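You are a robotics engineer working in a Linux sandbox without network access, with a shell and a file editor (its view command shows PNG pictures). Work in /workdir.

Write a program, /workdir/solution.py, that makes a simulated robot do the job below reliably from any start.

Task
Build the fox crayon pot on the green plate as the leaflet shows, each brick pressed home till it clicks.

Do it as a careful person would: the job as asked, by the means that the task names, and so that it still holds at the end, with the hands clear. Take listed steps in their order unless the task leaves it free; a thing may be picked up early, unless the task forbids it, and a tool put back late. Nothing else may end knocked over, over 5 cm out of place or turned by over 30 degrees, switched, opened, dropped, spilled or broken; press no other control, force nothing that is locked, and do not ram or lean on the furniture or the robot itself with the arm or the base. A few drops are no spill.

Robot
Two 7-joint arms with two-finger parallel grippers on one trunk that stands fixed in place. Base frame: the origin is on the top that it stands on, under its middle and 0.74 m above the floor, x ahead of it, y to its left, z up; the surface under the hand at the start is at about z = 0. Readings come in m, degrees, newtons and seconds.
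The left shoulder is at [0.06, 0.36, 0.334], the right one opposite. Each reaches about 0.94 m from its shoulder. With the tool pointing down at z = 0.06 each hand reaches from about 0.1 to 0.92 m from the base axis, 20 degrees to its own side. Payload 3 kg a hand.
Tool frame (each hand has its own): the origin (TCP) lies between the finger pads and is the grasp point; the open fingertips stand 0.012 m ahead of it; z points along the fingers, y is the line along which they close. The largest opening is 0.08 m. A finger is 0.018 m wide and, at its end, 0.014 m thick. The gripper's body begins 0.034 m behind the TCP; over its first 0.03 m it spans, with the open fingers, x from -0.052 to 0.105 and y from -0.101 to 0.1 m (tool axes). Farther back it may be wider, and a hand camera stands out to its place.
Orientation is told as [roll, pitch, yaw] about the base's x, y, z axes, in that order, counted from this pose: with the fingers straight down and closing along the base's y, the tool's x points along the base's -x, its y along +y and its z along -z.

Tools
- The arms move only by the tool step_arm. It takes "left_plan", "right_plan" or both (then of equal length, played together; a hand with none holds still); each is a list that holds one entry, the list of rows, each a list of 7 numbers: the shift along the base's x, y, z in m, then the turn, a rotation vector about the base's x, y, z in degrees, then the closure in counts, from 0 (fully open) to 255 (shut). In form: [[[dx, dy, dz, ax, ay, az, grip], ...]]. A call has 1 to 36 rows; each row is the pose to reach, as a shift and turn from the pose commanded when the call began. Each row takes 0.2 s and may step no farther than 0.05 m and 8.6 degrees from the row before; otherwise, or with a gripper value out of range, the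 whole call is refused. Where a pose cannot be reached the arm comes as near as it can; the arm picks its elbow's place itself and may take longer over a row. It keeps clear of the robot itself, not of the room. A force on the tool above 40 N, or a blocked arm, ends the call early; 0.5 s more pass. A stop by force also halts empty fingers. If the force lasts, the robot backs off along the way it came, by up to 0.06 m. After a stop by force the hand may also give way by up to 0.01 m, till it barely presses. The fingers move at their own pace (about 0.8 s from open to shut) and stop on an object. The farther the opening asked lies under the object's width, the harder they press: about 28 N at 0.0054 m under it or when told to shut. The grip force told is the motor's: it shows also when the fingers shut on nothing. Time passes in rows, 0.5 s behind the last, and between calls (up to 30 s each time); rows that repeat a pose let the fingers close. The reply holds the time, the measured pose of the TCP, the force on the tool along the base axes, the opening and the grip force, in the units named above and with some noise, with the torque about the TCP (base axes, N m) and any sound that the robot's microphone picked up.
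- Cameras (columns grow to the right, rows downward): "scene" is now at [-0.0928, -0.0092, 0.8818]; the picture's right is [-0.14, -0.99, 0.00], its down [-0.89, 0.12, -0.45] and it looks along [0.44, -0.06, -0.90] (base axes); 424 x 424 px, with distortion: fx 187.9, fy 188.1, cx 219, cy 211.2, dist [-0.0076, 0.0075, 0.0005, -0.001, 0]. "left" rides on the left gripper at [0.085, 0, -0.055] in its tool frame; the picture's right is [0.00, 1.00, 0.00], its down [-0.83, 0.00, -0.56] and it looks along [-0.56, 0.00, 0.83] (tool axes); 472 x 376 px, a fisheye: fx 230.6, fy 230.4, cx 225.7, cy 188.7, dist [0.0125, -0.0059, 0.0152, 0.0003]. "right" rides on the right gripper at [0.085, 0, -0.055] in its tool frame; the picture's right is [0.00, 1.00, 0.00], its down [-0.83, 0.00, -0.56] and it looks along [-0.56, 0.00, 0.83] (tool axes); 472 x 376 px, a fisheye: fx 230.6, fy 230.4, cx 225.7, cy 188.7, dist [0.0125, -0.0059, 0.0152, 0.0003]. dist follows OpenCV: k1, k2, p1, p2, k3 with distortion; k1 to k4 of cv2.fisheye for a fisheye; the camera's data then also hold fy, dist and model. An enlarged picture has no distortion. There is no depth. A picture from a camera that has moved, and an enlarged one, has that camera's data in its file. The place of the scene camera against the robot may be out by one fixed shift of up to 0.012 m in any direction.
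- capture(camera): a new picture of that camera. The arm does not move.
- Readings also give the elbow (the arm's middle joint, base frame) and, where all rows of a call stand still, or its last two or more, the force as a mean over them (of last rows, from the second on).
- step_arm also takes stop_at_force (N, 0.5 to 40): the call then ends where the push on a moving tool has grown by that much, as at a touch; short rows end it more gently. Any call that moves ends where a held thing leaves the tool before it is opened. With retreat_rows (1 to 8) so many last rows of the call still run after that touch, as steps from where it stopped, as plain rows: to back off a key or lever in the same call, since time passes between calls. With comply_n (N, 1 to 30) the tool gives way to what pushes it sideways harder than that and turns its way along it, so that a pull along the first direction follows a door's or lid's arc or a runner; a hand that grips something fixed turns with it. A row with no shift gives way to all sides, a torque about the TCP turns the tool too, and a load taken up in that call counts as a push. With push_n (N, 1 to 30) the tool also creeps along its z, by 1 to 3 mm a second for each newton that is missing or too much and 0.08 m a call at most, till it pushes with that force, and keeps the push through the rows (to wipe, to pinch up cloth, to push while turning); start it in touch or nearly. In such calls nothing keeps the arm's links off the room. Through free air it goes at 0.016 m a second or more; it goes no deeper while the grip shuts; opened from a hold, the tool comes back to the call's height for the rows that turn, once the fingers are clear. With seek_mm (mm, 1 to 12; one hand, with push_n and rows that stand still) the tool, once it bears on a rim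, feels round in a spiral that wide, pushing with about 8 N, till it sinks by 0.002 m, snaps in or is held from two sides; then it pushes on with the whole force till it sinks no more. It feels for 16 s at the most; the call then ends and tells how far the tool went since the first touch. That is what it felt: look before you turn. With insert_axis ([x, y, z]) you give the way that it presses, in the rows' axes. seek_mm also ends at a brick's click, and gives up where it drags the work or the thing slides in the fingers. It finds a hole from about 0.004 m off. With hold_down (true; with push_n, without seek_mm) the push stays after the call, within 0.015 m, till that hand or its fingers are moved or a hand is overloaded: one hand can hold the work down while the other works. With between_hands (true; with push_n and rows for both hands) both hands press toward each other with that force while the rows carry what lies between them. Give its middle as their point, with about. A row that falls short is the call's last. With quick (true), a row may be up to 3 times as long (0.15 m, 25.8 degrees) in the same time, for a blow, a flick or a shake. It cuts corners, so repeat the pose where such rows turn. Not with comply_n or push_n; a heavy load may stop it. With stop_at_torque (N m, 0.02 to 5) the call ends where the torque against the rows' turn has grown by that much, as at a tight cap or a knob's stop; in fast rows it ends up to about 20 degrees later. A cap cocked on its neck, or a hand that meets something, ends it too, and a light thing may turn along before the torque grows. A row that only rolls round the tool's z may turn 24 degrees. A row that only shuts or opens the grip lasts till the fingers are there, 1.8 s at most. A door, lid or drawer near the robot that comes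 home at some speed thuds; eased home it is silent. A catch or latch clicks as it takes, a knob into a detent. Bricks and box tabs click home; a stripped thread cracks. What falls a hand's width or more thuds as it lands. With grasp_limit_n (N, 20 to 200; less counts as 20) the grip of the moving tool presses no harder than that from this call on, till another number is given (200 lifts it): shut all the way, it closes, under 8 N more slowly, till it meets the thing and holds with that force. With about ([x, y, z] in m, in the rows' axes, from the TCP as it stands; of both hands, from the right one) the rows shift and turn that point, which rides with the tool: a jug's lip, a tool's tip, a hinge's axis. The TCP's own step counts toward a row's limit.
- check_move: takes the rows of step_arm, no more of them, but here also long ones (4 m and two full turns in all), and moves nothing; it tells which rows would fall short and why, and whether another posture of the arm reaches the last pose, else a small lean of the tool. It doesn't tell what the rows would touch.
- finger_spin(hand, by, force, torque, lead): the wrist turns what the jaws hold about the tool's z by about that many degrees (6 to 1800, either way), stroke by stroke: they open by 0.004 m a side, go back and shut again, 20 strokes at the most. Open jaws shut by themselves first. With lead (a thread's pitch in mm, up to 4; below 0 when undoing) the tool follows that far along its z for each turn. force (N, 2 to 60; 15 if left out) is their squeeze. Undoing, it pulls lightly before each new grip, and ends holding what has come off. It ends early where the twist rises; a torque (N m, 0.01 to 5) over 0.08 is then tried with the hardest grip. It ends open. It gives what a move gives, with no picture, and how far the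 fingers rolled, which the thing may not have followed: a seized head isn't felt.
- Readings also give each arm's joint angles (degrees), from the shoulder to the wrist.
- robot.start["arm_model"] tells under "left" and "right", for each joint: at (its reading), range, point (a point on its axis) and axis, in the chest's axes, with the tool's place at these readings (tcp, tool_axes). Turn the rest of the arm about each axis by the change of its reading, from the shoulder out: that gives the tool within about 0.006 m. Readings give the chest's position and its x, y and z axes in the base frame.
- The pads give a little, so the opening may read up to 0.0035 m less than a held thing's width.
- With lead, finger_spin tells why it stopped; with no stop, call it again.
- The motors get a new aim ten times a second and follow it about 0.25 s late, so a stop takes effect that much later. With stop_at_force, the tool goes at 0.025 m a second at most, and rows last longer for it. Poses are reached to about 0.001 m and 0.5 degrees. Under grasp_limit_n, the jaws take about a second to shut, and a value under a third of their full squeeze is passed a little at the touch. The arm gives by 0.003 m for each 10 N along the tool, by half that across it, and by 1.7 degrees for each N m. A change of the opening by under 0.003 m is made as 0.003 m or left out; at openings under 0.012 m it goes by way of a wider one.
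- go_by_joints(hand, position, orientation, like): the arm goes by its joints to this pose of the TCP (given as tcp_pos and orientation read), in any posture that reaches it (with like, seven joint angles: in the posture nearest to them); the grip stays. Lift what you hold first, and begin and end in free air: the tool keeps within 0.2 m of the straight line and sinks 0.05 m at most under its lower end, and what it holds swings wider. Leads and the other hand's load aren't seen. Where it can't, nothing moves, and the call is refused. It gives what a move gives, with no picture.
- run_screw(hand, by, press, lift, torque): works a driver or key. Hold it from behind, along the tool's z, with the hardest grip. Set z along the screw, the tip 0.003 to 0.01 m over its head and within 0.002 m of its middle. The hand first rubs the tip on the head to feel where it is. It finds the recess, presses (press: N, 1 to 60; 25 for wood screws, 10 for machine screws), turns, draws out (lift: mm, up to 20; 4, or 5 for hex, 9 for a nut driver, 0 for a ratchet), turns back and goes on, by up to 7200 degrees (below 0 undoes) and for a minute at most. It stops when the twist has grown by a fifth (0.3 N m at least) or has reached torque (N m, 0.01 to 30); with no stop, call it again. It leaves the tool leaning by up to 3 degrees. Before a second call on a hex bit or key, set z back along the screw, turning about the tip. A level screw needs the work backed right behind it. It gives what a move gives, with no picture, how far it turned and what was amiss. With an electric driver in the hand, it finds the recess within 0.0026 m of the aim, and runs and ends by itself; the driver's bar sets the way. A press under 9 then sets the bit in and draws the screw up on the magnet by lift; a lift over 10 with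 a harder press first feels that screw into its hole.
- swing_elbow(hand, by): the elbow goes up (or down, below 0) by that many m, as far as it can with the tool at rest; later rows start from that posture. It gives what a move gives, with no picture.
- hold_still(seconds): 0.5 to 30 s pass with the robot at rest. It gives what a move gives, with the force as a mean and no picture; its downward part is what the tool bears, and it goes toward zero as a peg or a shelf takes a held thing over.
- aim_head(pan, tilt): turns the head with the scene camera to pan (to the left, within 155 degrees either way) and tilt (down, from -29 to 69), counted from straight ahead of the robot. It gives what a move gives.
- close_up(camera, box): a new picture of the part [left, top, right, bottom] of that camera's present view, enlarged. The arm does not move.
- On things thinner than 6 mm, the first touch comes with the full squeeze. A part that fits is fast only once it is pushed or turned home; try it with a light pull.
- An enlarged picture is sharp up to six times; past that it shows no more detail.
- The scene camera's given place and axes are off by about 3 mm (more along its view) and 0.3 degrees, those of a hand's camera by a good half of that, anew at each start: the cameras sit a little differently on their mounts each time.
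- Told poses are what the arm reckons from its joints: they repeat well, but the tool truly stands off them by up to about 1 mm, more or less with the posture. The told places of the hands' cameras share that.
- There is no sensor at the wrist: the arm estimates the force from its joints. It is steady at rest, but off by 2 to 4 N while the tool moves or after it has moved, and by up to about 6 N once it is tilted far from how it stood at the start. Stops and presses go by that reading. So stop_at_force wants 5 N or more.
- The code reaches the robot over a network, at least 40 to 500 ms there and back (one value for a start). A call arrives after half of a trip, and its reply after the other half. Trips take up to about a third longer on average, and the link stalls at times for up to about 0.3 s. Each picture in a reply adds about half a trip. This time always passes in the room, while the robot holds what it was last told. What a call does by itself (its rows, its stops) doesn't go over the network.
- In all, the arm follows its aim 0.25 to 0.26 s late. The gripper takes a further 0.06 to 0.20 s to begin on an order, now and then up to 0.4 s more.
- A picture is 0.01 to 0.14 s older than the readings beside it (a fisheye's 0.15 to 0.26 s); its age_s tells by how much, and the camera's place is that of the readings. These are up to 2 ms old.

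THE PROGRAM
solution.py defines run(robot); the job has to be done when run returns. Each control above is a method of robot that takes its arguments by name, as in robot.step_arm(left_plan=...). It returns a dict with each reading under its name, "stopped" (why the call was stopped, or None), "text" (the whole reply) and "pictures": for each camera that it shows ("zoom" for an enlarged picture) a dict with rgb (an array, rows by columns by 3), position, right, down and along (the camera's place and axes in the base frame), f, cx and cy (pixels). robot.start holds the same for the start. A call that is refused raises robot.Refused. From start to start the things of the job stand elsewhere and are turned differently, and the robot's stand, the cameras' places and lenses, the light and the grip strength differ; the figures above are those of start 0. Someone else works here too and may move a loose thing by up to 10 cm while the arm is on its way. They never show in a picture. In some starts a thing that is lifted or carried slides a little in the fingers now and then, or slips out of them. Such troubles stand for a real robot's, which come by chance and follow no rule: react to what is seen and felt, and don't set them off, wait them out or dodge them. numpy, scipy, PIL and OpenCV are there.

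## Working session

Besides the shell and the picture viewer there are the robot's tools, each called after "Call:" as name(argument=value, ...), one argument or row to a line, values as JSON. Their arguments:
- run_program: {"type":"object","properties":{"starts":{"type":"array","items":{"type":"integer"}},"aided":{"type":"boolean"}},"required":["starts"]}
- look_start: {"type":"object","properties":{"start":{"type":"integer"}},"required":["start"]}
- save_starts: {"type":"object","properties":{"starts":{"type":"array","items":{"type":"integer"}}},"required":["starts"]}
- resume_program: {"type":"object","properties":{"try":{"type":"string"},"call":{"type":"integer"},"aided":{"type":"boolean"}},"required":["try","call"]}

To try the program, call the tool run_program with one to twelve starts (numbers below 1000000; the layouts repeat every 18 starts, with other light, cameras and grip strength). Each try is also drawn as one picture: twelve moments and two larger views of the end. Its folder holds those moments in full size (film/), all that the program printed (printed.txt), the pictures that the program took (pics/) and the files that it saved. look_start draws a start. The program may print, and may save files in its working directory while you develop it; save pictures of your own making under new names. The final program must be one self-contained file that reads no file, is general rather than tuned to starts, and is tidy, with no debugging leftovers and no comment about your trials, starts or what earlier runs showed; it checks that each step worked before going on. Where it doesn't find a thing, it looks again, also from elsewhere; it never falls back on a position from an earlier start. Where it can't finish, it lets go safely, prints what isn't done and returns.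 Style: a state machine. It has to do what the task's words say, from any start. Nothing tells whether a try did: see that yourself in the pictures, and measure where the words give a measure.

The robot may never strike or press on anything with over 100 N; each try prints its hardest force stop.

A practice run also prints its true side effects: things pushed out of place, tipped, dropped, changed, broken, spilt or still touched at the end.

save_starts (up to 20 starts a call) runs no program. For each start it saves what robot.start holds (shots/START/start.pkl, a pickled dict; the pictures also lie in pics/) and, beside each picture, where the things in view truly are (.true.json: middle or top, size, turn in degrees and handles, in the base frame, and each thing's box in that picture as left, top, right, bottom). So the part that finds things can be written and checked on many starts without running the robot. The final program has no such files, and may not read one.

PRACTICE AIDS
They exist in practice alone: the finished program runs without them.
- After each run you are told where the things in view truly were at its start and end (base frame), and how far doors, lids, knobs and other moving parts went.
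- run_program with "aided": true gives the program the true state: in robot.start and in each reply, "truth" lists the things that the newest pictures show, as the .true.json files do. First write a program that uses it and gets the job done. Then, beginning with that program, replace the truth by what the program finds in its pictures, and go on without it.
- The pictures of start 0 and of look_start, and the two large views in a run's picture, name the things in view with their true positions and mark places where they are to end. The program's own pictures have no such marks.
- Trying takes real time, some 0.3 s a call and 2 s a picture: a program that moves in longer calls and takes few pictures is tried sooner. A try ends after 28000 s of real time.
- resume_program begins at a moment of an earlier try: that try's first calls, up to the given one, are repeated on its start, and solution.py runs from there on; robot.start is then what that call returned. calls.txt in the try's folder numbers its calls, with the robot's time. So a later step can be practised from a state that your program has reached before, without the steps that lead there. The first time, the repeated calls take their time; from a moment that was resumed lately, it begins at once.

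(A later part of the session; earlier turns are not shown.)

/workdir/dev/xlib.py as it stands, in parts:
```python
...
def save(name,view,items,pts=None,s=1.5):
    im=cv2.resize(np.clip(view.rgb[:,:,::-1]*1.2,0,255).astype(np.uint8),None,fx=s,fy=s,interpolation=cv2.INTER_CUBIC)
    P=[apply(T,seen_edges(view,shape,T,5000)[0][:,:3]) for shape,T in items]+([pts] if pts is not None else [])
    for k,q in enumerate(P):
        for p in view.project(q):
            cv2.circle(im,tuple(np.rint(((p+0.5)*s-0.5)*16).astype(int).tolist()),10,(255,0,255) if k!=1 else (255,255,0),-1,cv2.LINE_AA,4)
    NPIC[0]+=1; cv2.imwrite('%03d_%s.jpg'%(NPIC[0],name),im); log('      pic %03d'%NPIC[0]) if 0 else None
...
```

Call:
run_program(
  starts=[100,101,102,103,104,105,106,107,108],
)

```text
start 100: the program ran to its end; ended at 1118 s after 756 calls; force stops 0; side effects: none; picture: runs/050_start100/film.png
truly, at the start (base frame, m): green base plate middle [0.354, -0.029, 0.005], turned -12.0 degrees; white two-by-four brick middle [0.417, -0.172, 0.018], turned 8.0 degrees; white two-by-two brick middle [0.406, -0.228, 0.018], turned -128.0 degrees; white two-by-two brick middle [0.089, -0.246, 0.012], turned 127.0 degrees; orange two-by-two brick middle [0.344, -0.286, 0.018], turned 105.0 degrees; orange two-by-four brick middle [0.273, -0.184, 0.018], turned -160.0 degrees; orange two-by-four brick middle [0.362, 0.129, 0.018], turned -19.0 degrees; orange two-by-four brick middle [0.261, -0.415, 0.018], turned -101.0 degrees; orange two-by-four brick middle [0.178, 0.198, 0.018], turned 46.0 degrees; orange two-by-four brick middle [0.414, 0.228, 0.018], turned 53.0 degrees; orange two-by-four brick middle [0.267, -0.308, 0.018], turned -90.0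 degrees; black round brick middle [0.254, 0.187, 0.018], turned 4.0 degrees; orange two-by-two brick middle [0.268, 0.251, 0.018], turned -91.0 degrees; orange two-by-four brick middle [0.294, 0.323, 0.018], turned -84.0 degrees; orange two-by-four brick middle [0.33, 0.202, 0.018], turned 93.0 degrees; orange two-by-two brick middle [0.196, -0.33, 0.018], turned -116.0 degrees
truly, at the end (base frame, m): green base plate middle [0.367, -0.028, 0.005], turned -12.0 degrees; white two-by-four brick middle [0.336, -0.021, 0.018], turned 168.0 degrees; white two-by-two brick middle [0.358, 0.007, 0.018], turned -102.0 degrees; white two-by-two brick middle [0.345, -0.056, 0.018], turned 78.0 degrees; orange two-by-two brick middle [0.389, 0.001, 0.018], turned -102.0 degrees; orange two-by-four brick middle [0.392, -0.065, 0.018], turned -12.0 degrees; orange two-by-four brick middle [0.417, -0.022, 0.018], turned -102.0 degrees; orange two-by-four brick middle [0.417, -0.022, 0.057], turned -102.0 degrees; orange two-by-four brick middle [0.392, -0.065, 0.057], turned -12.0 degrees; orange two-by-four brick middle [0.355, -0.009, 0.037], turned 78.0 degrees; orange two-by-four brick middle [0.405, -0.003, 0.037], turned -12.0 degrees; black round brick middle [0.32, -0.018, 0.037], turned 78.0 degrees; orange two-by-two brick middle [0.389, 0.001, 0.057], turned -12.0 degrees; orange two-by-four brick middle [0.411, -0.053, 0.037], turned -102.0 degrees; orange two-by-four brick middle [0.361, -0.059, 0.037], turned 168.0 degrees; orange two-by-two brick middle [0.351, -0.024, 0.057], turned -102.0 degrees
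The fox crayon pot is built.

start 101: the program ran to its end; ended at 1009 s after 698 calls; force stops 3, the hardest at 40 N; side effects: none; picture: runs/050_start101/film.png
truly, at the start (base frame, m): green base plate middle [0.282, -0.02, 0.005], turned 169.0 degrees; white two-by-four brick middle [0.326, -0.394, 0.018], turned 75.0 degrees; white two-by-two brick middle [0.318, -0.304, 0.018], turned 99.0 degrees; white two-by-two brick middle [0.203, -0.212, 0.015], turned -90.0 degrees; orange two-by-two brick middle [0.443, -0.179, 0.018], turned 107.0 degrees; orange two-by-four brick middle [0.388, -0.398, 0.018], turned 79.0 degrees; orange two-by-four brick middle [0.438, 0.259, 0.018], turned 67.0 degrees; orange two-by-four brick middle [0.473, -0.336, 0.018], turned 147.0 degrees; orange two-by-four brick middle [0.263, 0.275, 0.018], turned 89.0 degrees; orange two-by-four brick middle [0.222, 0.172, 0.018], turned 156.0 degrees; orange two-by-four brick middle [0.448, -0.252, 0.018], turned -158.0 degrees; black round brick middle [0.214, 0.282, 0.015], turned -174.0 degrees; orange two-by-two brick middle [0.379, 0.126, 0.018], turned 36.0 degrees; orange two-by-four brick middle [0.332, 0.355, 0.018], turned -11.0 degrees; orange two-by-four brick middle [0.458, 0.162, 0.018], turned 167.0 degrees; orange two-by-two brick middle [0.359, -0.182, 0.018], turned 81.0 degrees
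truly, at the end (base frame, m): green base plate middle [0.289, -0.025, 0.005], turned 168.0 degrees; white two-by-four brick middle [0.258, -0.018, 0.018], turned 168.0 degrees; white two-by-two brick middle [0.28, 0.01, 0.018], turned 78.0 degrees; white two-by-two brick middle [0.267, -0.053, 0.018], turned -102.0 degrees; orange two-by-two brick middle [0.273, -0.021, 0.057], turned 78.0 degrees; orange two-by-four brick middle [0.276, -0.006, 0.037], turned 78.0 degrees; orange two-by-four brick middle [0.314, -0.062, 0.018], turned -12.0 degrees; orange two-by-four brick middle [0.327, 0.0, 0.037], turned -12.0 degrees; orange two-by-four brick middle [0.339, -0.019, 0.057], turned 78.0 degrees; orange two-by-four brick middle [0.333, -0.05, 0.037], turned 78.0 degrees; orange two-by-four brick middle [0.282, -0.056, 0.037], turned -12.0 degrees; black round brick middle [0.242, -0.015, 0.037], turned -102.0 degrees; orange two-by-two brick middle [0.311, 0.003, 0.057], turned 78.0 degrees; orange two-by-four brick middle [0.314, -0.062, 0.057], turned 168.0 degrees; orange two-by-four brick middle [0.339, -0.019, 0.018], turned 78.0 degrees; orange two-by-two brick middle [0.311, 0.003, 0.018], turned 168.0 degrees
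The fox crayon pot is built.

start 102: the program ran to its end; ended at 956 s after 687 calls; force stops 0; side effects: none; picture: runs/050_start102/film.png
truly, at the start (base frame, m): green base plate middle [0.392, 0.077, 0.005], turned -31.0 degrees; white two-by-four brick middle [0.364, -0.072, 0.018], turned -93.0 degrees; white two-by-two brick middle [0.208, -0.296, 0.016], turned 27.0 degrees; white two-by-two brick middle [0.123, -0.188, 0.012], turned 78.0 degrees; orange two-by-two brick middle [0.451, -0.08, 0.018], turned 174.0 degrees; orange two-by-four brick middle [0.429, -0.295, 0.018], turned 14.0 degrees; orange two-by-four brick middle [0.392, 0.244, 0.018], turned 179.0 degrees; orange two-by-four brick middle [0.468, -0.196, 0.018], turned -125.0 degrees; orange two-by-four brick middle [0.333, 0.293, 0.018], turned 8.0 degrees; orange two-by-four brick middle [0.26, 0.271, 0.018], turned 93.0 degrees; orange two-by-four brick middle [0.317, -0.208, 0.018], turned -90.0 degrees; black round brick middle [0.362, 0.455, 0.018], turned -81.0 degrees; orange two-by-two brick middle [0.467, 0.257, 0.018], turned 59.0 degrees; orange two-by-four brick middle [0.378, 0.385, 0.018], turned -145.0 degrees; orange two-by-four brick middle [0.463, 0.343, 0.018], turned 6.0 degrees; orange two-by-two brick middle [0.271, -0.281, 0.018], turned 113.0 degrees
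truly, at the end (base frame, m): green base plate middle [0.404, 0.079, 0.005], turned -31.0 degrees; white two-by-four brick middle [0.377, 0.095, 0.018], turned -31.0 degrees; white two-by-two brick middle [0.374, 0.059, 0.018], turned 59.0 degrees; white two-by-two brick middle [0.407, 0.114, 0.018], turned 59.0 degrees; orange two-by-two brick middle [0.434, 0.098, 0.057], turned 149.0 degrees; orange two-by-four brick middle [0.448, 0.09, 0.037], turned 149.0 degrees; orange two-by-four brick middle [0.416, 0.035, 0.018], turned 149.0 degrees; orange two-by-four brick middle [0.399, 0.101, 0.037], turned -121.0 degrees; orange two-by-four brick middle [0.454, 0.068, 0.018], turned -121.0 degrees; orange two-by-four brick middle [0.454, 0.068, 0.057], turned 59.0 degrees; orange two-by-four brick middle [0.388, 0.051, 0.037], turned -31.0 degrees; black round brick middle [0.363, 0.103, 0.037], turned -120.0 degrees; orange two-by-two brick middle [0.434, 0.098, 0.018], turned 59.0 degrees; orange two-by-four brick middle [0.416, 0.035, 0.057], turned 149.0 degrees; orange two-by-four brick middle [0.438, 0.04, 0.037], turned -121.0 degrees; orange two-by-two brick middle [0.391, 0.087, 0.057], turned 149.0 degrees
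The fox crayon pot is built.

start 103: the program ran to its end; ended at 1048 s after 693 calls; force stops 0; side effects: none; picture: runs/050_start103/film.png
truly, at the start (base frame, m): green base plate middle [0.351, 0.062, 0.005], turned -155.0 degrees; white two-by-four brick middle [0.319, -0.113, 0.018], turned 89.0 degrees; white two-by-two brick middle [0.228, -0.302, 0.018], turned 163.0 degrees; white two-by-two brick middle [0.226, -0.053, 0.018], turned -10.0 degrees; orange two-by-two brick middle [0.371, -0.126, 0.018], turned 36.0 degrees; orange two-by-four brick middle [0.423, -0.328, 0.018], turned 79.0 degrees; orange two-by-four brick middle [0.33, 0.276, 0.018], turned -93.0 degrees; orange two-by-four brick middle [0.386, -0.256, 0.018], turned 171.0 degrees; orange two-by-four brick middle [0.366, 0.453, 0.018], turned 88.0 degrees; orange two-by-four brick middle [0.231, 0.287, 0.018], turned -37.0 degrees; orange two-by-four brick middle [0.301, -0.313, 0.018], turned -172.0 degrees; black round brick middle [0.4, 0.373, 0.018], turned -159.0 degrees; orange two-by-two brick middle [0.296, 0.373, 0.018], turned -91.0 degrees; orange two-by-four brick middle [0.457, 0.279, 0.018], turned 50.0 degrees; orange two-by-four brick middle [0.392, 0.303, 0.018], turned 91.0 degrees; orange two-by-two brick middle [0.234, -0.233, 0.018], turned -139.0 degrees
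truly, at the end (base frame, m): green base plate middle [0.361, 0.063, 0.005], turned -157.0 degrees; white two-by-four brick middle [0.332, 0.051, 0.018], turned 23.0 degrees; white two-by-two brick middle [0.359, 0.028, 0.018], turned -67.0 degrees; white two-by-two brick middle [0.333, 0.086, 0.018], turned 23.0 degrees; orange two-by-two brick middle [0.363, 0.099, 0.018], turned 23.0 degrees; orange two-by-four brick middle [0.411, 0.068, 0.037], turned 113.0 degrees; orange two-by-four brick middle [0.403, 0.047, 0.018], turned -157.0 degrees; orange two-by-four brick middle [0.34, 0.072, 0.037], turned 113.0 degrees; orange two-by-four brick middle [0.399, 0.097, 0.057], turned -66.0 degrees; orange two-by-four brick middle [0.403, 0.047, 0.057], turned -156.0 degrees; black round brick middle [0.317, 0.044, 0.037], turned 113.0 degrees; orange two-by-two brick middle [0.363, 0.099, 0.057], turned 113.0 degrees; orange two-by-four brick middle [0.374, 0.034, 0.037], turned 24.0 degrees; orange two-by-four brick middle [0.398, 0.097, 0.018], turned 113.0 degrees; orange two-by-two brick middle [0.346, 0.057, 0.057], turned -67.0 degrees; blue round brick middle [0.359, 0.028, 0.057], turned -157.0 degrees
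The fox crayon pot is built.

start 104: the program ran to its end; ended at 998 s after 595 calls; force stops 2, the hardest at 40 N; side effects: none; picture: runs/050_start104/film.png
truly, at the start (base frame, m): green base plate middle [0.29, 0.045, 0.005], turned -81.0 degrees; white two-by-four brick middle [0.331, -0.119, 0.018], turned 88.0 degrees; white two-by-two brick middle [0.254, -0.304, 0.018], turned -139.0 degrees; white two-by-two brick middle [0.14, -0.21, 0.012], turned -157.0 degrees; orange two-by-two brick middle [0.39, -0.232, 0.018], turned 153.0 degrees; orange two-by-four brick middle [0.421, -0.326, 0.018], turned -53.0 degrees; orange two-by-four brick middle [0.465, 0.361, 0.018], turned -48.0 degrees; orange two-by-four brick middle [0.44, -0.179, 0.018], turned -175.0 degrees; orange two-by-four brick middle [0.381, 0.466, 0.018], turned -92.0 degrees; orange two-by-four brick middle [0.32, 0.215, 0.018], turned -134.0 degrees; orange two-by-four brick middle [0.328, -0.215, 0.018], turned -91.0 degrees; black round brick middle [0.386, 0.368, 0.018], turned 144.0 degrees; orange two-by-two brick middle [0.264, 0.445, 0.018], turned -2.0 degrees; orange two-by-four brick middle [0.315, 0.43, 0.018], turned -88.0 degrees; orange two-by-four brick middle [0.382, 0.289, 0.018], turned -91.0 degrees; orange two-by-two brick middle [0.444, -0.1, 0.018], turned 82.0 degrees
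truly, at the end (base frame, m): green base plate middle [0.301, 0.047, 0.005], turned -81.0 degrees; white two-by-four brick middle [0.269, 0.042, 0.018], turned 9.0 degrees; white two-by-two brick middle [0.29, 0.013, 0.018], turned -81.0 degrees; orange two-by-two brick middle [0.311, 0.082, 0.057], turned -81.0 degrees; orange two-by-four brick middle [0.327, 0.084, 0.037], turned 9.0 degrees; orange two-by-four brick middle [0.346, 0.071, 0.018], turned -81.0 degrees; orange two-by-four brick middle [0.282, 0.061, 0.037], turned -81.0 degrees; orange two-by-four brick middle [0.351, 0.039, 0.037], turned -81.0 degrees; orange two-by-four brick middle [0.338, 0.021, 0.018], turned -171.0 degrees; orange two-by-four brick middle [0.306, 0.016, 0.037], turned -171.0 degrees; black round brick middle [0.253, 0.04, 0.037], turned 9.0 degrees; orange two-by-two brick middle [0.285, 0.045, 0.057], turned -81.0 degrees; orange two-by-four brick middle [0.346, 0.071, 0.057], turned -81.0 degrees; orange two-by-four brick middle [0.338, 0.021, 0.057], turned -171.0 degrees; orange two-by-two brick middle [0.311, 0.082, 0.018], turned 9.0 degrees; blue round brick middle [0.29, 0.013, 0.057], turned -171.0 degrees
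The fox crayon pot is built.

start 105: the program ran to its end; ended at 1006 s after 639 calls; force stops 4, the hardest at 48 N; side effects: none; picture: runs/050_start105/film.png
truly, at the start (base frame, m): green base plate middle [0.338, 0.176, 0.005], turned 101.0 degrees; white two-by-four brick middle [0.323, -0.098, 0.018], turned 99.0 degrees; white two-by-two brick middle [0.473, -0.162, 0.018], turned 100.0 degrees; orange two-by-two brick middle [0.336, -0.221, 0.018], turned -71.0 degrees; orange two-by-four brick middle [0.468, 0.024, 0.018], turned 33.0 degrees; orange two-by-four brick middle [0.386, 0.329, 0.018], turned 79.0 degrees; orange two-by-four brick middle [0.43, -0.056, 0.018], turned 79.0 degrees; orange two-by-four brick middle [0.259, 0.489, 0.018], turned 90.0 degrees; orange two-by-four brick middle [0.256, 0.394, 0.018], turned 85.0 degrees; orange two-by-four brick middle [0.404, -0.198, 0.018], turned -70.0 degrees; black round brick middle [0.384, 0.561, 0.018], turned -89.0 degrees; orange two-by-two brick middle [0.207, 0.499, 0.016], turned 151.0 degrees; orange two-by-four brick middle [0.32, 0.551, 0.018], turned -91.0 degrees; orange two-by-four brick middle [0.423, 0.412, 0.018], turned 131.0 degrees; orange two-by-two brick middle [0.235, -0.181, 0.018], turned 72.0 degrees; blue round brick middle [0.208, -0.098, 0.015], turned 97.0 degrees
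truly, at the end (base frame, m): green base plate middle [0.348, 0.178, 0.005], turned 102.0 degrees; white two-by-four brick middle [0.317, 0.171, 0.018], turned 12.0 degrees; white two-by-two brick middle [0.339, 0.143, 0.018], turned 102.0 degrees; white two-by-two brick middle [0.326, 0.206, 0.018], turned 12.0 degrees; orange two-by-two brick middle [0.357, 0.212, 0.018], turned 12.0 degrees; orange two-by-four brick middle [0.386, 0.153, 0.018], turned -168.0 degrees; orange two-by-four brick middle [0.355, 0.147, 0.037], turned 12.0 degrees; orange two-by-four brick middle [0.392, 0.203, 0.018], turned 102.0 degrees; orange two-by-four brick middle [0.386, 0.153, 0.057], turned 12.0 degrees; orange two-by-four brick middle [0.392, 0.203, 0.057], turned 102.0 degrees; orange two-by-four brick middle [0.398, 0.172, 0.037], turned -78.0 degrees; black round brick middle [0.301, 0.168, 0.037], turned 102.0 degrees; orange two-by-two brick middle [0.332, 0.175, 0.057], turned 102.0 degrees; orange two-by-four brick middle [0.373, 0.216, 0.037], turned 12.0 degrees; orange two-by-four brick middle [0.329, 0.19, 0.037], turned 102.0 degrees; orange two-by-two brick middle [0.357, 0.212, 0.057], turned -168.0 degrees
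The fox crayon pot is built.

start 106: the program ran to its end; ended at 904 s after 593 calls; force stops 0; side effects: none; picture: runs/050_start106/film.png
truly, at the start (base frame, m): green base plate middle [0.391, 0.152, 0.005], turned -7.0 degrees; white two-by-four brick middle [0.319, -0.013, 0.018], turned 89.0 degrees; white two-by-two brick middle [0.206, -0.18, 0.016], turned 65.0 degrees; white two-by-two brick middle [0.113, -0.07, 0.012], turned -47.0 degrees; orange two-by-two brick middle [0.382, -0.195, 0.018], turned -77.0 degrees; orange two-by-four brick middle [0.372, -0.114, 0.018], turned -154.0 degrees; orange two-by-four brick middle [0.463, 0.334, 0.018], turned 174.0 degrees; orange two-by-four brick middle [0.453, -0.05, 0.018], turned 57.0 degrees; orange two-by-four brick middle [0.211, 0.565, 0.017], turned -62.0 degrees; orange two-by-four brick middle [0.474, 0.447, 0.018], turned -159.0 degrees; orange two-by-four brick middle [0.27, -0.121, 0.018], turned 10.0 degrees; black round brick middle [0.366, 0.566, 0.018], turned -87.0 degrees; orange two-by-two brick middle [0.265, 0.452, 0.018], turned 104.0 degrees; orange two-by-four brick middle [0.318, 0.35, 0.018], turned 65.0 degrees; orange two-by-four brick middle [0.387, 0.336, 0.018], turned -88.0 degrees; orange two-by-two brick middle [0.273, -0.203, 0.018], turned -175.0 degrees
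truly, at the end (base frame, m): green base plate middle [0.402, 0.16, 0.005], turned -6.0 degrees; white two-by-four brick middle [0.37, 0.163, 0.018], turned 174.0 degrees; white two-by-two brick middle [0.382, 0.13, 0.018], turned 84.0 degrees; orange two-by-two brick middle [0.421, 0.19, 0.018], turned 84.0 degrees; orange two-by-four brick middle [0.451, 0.171, 0.018], turned -96.0 degrees; orange two-by-four brick middle [0.437, 0.188, 0.037], turned 174.0 degrees; orange two-by-four brick middle [0.43, 0.125, 0.018], turned 174.0 degrees; orange two-by-four brick middle [0.451, 0.171, 0.057], turned -96.0 degrees; orange two-by-four brick middle [0.448, 0.139, 0.037], turned 84.0 degrees; orange two-by-four brick middle [0.398, 0.128, 0.037], turned 174.0 degrees; black round brick middle [0.354, 0.165, 0.037], turned -96.0 degrees; orange two-by-two brick middle [0.386, 0.162, 0.057], turned -6.0 degrees; orange two-by-four brick middle [0.43, 0.125, 0.057], turned 174.0 degrees; orange two-by-four brick middle [0.388, 0.178, 0.037], turned -96.0 degrees; orange two-by-two brick middle [0.421, 0.19, 0.057], turned -96.0 degrees; blue round brick middle [0.389, 0.194, 0.057], turned 84.0 degrees
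The fox crayon pot is built.

start 107: the program ran to its end; ended at 1290 s after 722 calls; force stops 3, the hardest at 48 N; side effects: none; picture: runs/050_start107/film.png
truly, at the start (base frame, m): green base plate middle [0.273, 0.177, 0.005], turned -164.0 degrees; white two-by-four brick middle [0.319, -0.013, 0.018], turned 89.0 degrees; white two-by-two brick middle [0.226, -0.13, 0.018], turned -34.0 degrees; white two-by-two brick middle [0.225, -0.063, 0.018], turned -78.0 degrees; orange two-by-two brick middle [0.466, -0.02, 0.018], turned -90.0 degrees; orange two-by-four brick middle [0.384, 0.0, 0.018], turned 149.0 degrees; orange two-by-four brick middle [0.318, 0.374, 0.018], turned -91.0 degrees; orange two-by-four brick middle [0.462, -0.106, 0.018], turned 117.0 degrees; orange two-by-four brick middle [0.206, 0.492, 0.016], turned -177.0 degrees; orange two-by-four brick middle [0.237, 0.402, 0.018], turned -68.0 degrees; orange two-by-four brick middle [0.341, -0.109, 0.018], turned 125.0 degrees; black round brick middle [0.343, 0.493, 0.018], turned -175.0 degrees; orange two-by-two brick middle [0.471, 0.423, 0.018], turned -1.0 degrees; orange two-by-four brick middle [0.44, 0.549, 0.018], turned -60.0 degrees; orange two-by-four brick middle [0.38, 0.403, 0.018], turned 93.0 degrees; orange two-by-two brick middle [0.338, -0.194, 0.018], turned -163.0 degrees
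truly, at the end (base frame, m): green base plate middle [0.289, 0.184, 0.005], turned -163.0 degrees; white two-by-four brick middle [0.258, 0.175, 0.018], turned -163.0 degrees; white two-by-two brick middle [0.283, 0.149, 0.018], turned 17.0 degrees; white two-by-two brick middle [0.264, 0.21, 0.018], turned -73.0 degrees; orange two-by-two brick middle [0.295, 0.219, 0.018], turned 107.0 degrees; orange two-by-four brick middle [0.329, 0.163, 0.018], turned -163.0 degrees; orange two-by-four brick middle [0.34, 0.183, 0.037], turned -73.0 degrees; orange two-by-four brick middle [0.298, 0.153, 0.037], turned -163.0 degrees; orange two-by-four brick middle [0.33, 0.213, 0.057], turned 107.0 degrees; orange two-by-four brick middle [0.329, 0.163, 0.057], turned -163.0 degrees; orange two-by-four brick middle [0.33, 0.213, 0.018], turned 107.0 degrees; black round brick middle [0.243, 0.17, 0.037], turned 17.0 degrees; orange two-by-two brick middle [0.274, 0.179, 0.057], turned 17.0 degrees; orange two-by-four brick middle [0.269, 0.195, 0.037], turned -73.0 degrees; orange two-by-four brick middle [0.31, 0.224, 0.037], turned 17.0 degrees; orange two-by-two brick middle [0.295, 0.219, 0.057], turned -73.0 degrees
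The fox crayon pot is built.

start 108: the program ran to its end; ended at 1050 s after 664 calls; force stops 1, the hardest at 40 N; side effects: none; picture: runs/050_start108/film.png
truly, at the start (base frame, m): green base plate middle [0.398, -0.04, 0.005], turned -22.0 degrees; white two-by-four brick middle [0.319, -0.213, 0.018], turned 89.0 degrees; white two-by-two brick middle [0.454, -0.401, 0.018], turned -50.0 degrees; white two-by-two brick middle [0.176, -0.168, 0.012], turned -101.0 degrees; orange two-by-two brick middle [0.371, -0.302, 0.018], turned -151.0 degrees; orange two-by-four brick middle [0.461, -0.258, 0.018], turned 88.0 degrees; orange two-by-four brick middle [0.305, 0.172, 0.018], turned 92.0 degrees; orange two-by-four brick middle [0.242, -0.423, 0.018], turned 109.0 degrees; orange two-by-four brick middle [0.24, 0.287, 0.018], turned 13.0 degrees; orange two-by-four brick middle [0.222, 0.209, 0.018], turned -43.0 degrees; orange two-by-four brick middle [0.263, -0.329, 0.018], turned -27.0 degrees; black round brick middle [0.378, 0.343, 0.018], turned -86.0 degrees; orange two-by-two brick middle [0.45, 0.173, 0.018], turned -34.0 degrees; orange two-by-four brick middle [0.381, 0.117, 0.018], turned -8.0 degrees; orange two-by-four brick middle [0.38, 0.203, 0.018], turned 93.0 degrees; orange two-by-two brick middle [0.346, -0.428, 0.018], turned 178.0 degrees
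truly, at the end (base frame, m): green base plate middle [0.411, -0.045, 0.005], turned -21.0 degrees; white two-by-four brick middle [0.381, -0.034, 0.018], turned 159.0 degrees; white two-by-two brick middle [0.408, -0.009, 0.018], turned -21.0 degrees; white two-by-two brick middle [0.385, -0.069, 0.018], turned -111.0 degrees; orange two-by-two brick middle [0.438, -0.021, 0.057], turned -21.0 degrees; orange two-by-four brick middle [0.402, -0.024, 0.037], turned 69.0 degrees; orange two-by-four brick middle [0.462, -0.047, 0.018], turned 69.0 degrees; orange two-by-four brick middle [0.462, -0.047, 0.057], turned -111.0 degrees; orange two-by-four brick middle [0.43, -0.086, 0.057], turned -21.0 degrees; orange two-by-four brick middle [0.453, -0.027, 0.037], turned -21.0 degrees; orange two-by-four brick middle [0.45, -0.077, 0.037], turned 69.0 degrees; black round brick middle [0.366, -0.028, 0.037], turned -21.0 degrees; orange two-by-two brick middle [0.438, -0.021, 0.018], turned -21.0 degrees; orange two-by-four brick middle [0.429, -0.086, 0.018], turned -21.0 degrees; orange two-by-four brick middle [0.4, -0.075, 0.037], turned 159.0 degrees; orange two-by-two brick middle [0.396, -0.039, 0.057], turned -111.0 degrees
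The fox crayon pot is built.
```

```bash
cd /workdir/runs; ls 050_start100 050_start100/film; ls 050_start100/pics | tail -4; cat > /workdir/dev/ends.py <<'EOF'
import sys,glob
from PIL import Image,ImageDraw
ds=sys.argv[1:]
cols=3 if len(ds)<=9 else 4; S=560 if cols==3 else 480
m=Image.new('RGB',(cols*S,((len(ds)+cols-1)//cols)*S))
for k,d in enumerate(ds):
    f=sorted(glob.glob(d+'/pics/*.png'),key=lambda p:int(p.split('/')[-1].split('_')[0]))[-1]
    i=Image.open(f).convert('RGB').resize((S,S)); ImageDraw.Draw(i).text((5,5),d+' '+f.split('/')[-1],fill='yellow'); m.paste(i,(S*(k%cols),S*(k//cols)))
m.save('/tmp/m.png')
EOF
python3 ../dev/ends.py 050_start10*
```

```text
050_start100:
calls.txt
film
film.png
pics
printed.txt
solution.py

050_start100/film:
00_0s.png
01_37s.png
02_88s.png
03_128s.png
04_184s.png
05_256s.png
06_401s.png
07_558s.png
08_694s.png
09_812s.png
10_1005s.png
11_1118s.png
808_zoom.json
808_zoom.png
812_zoom.json
812_zoom.png
```

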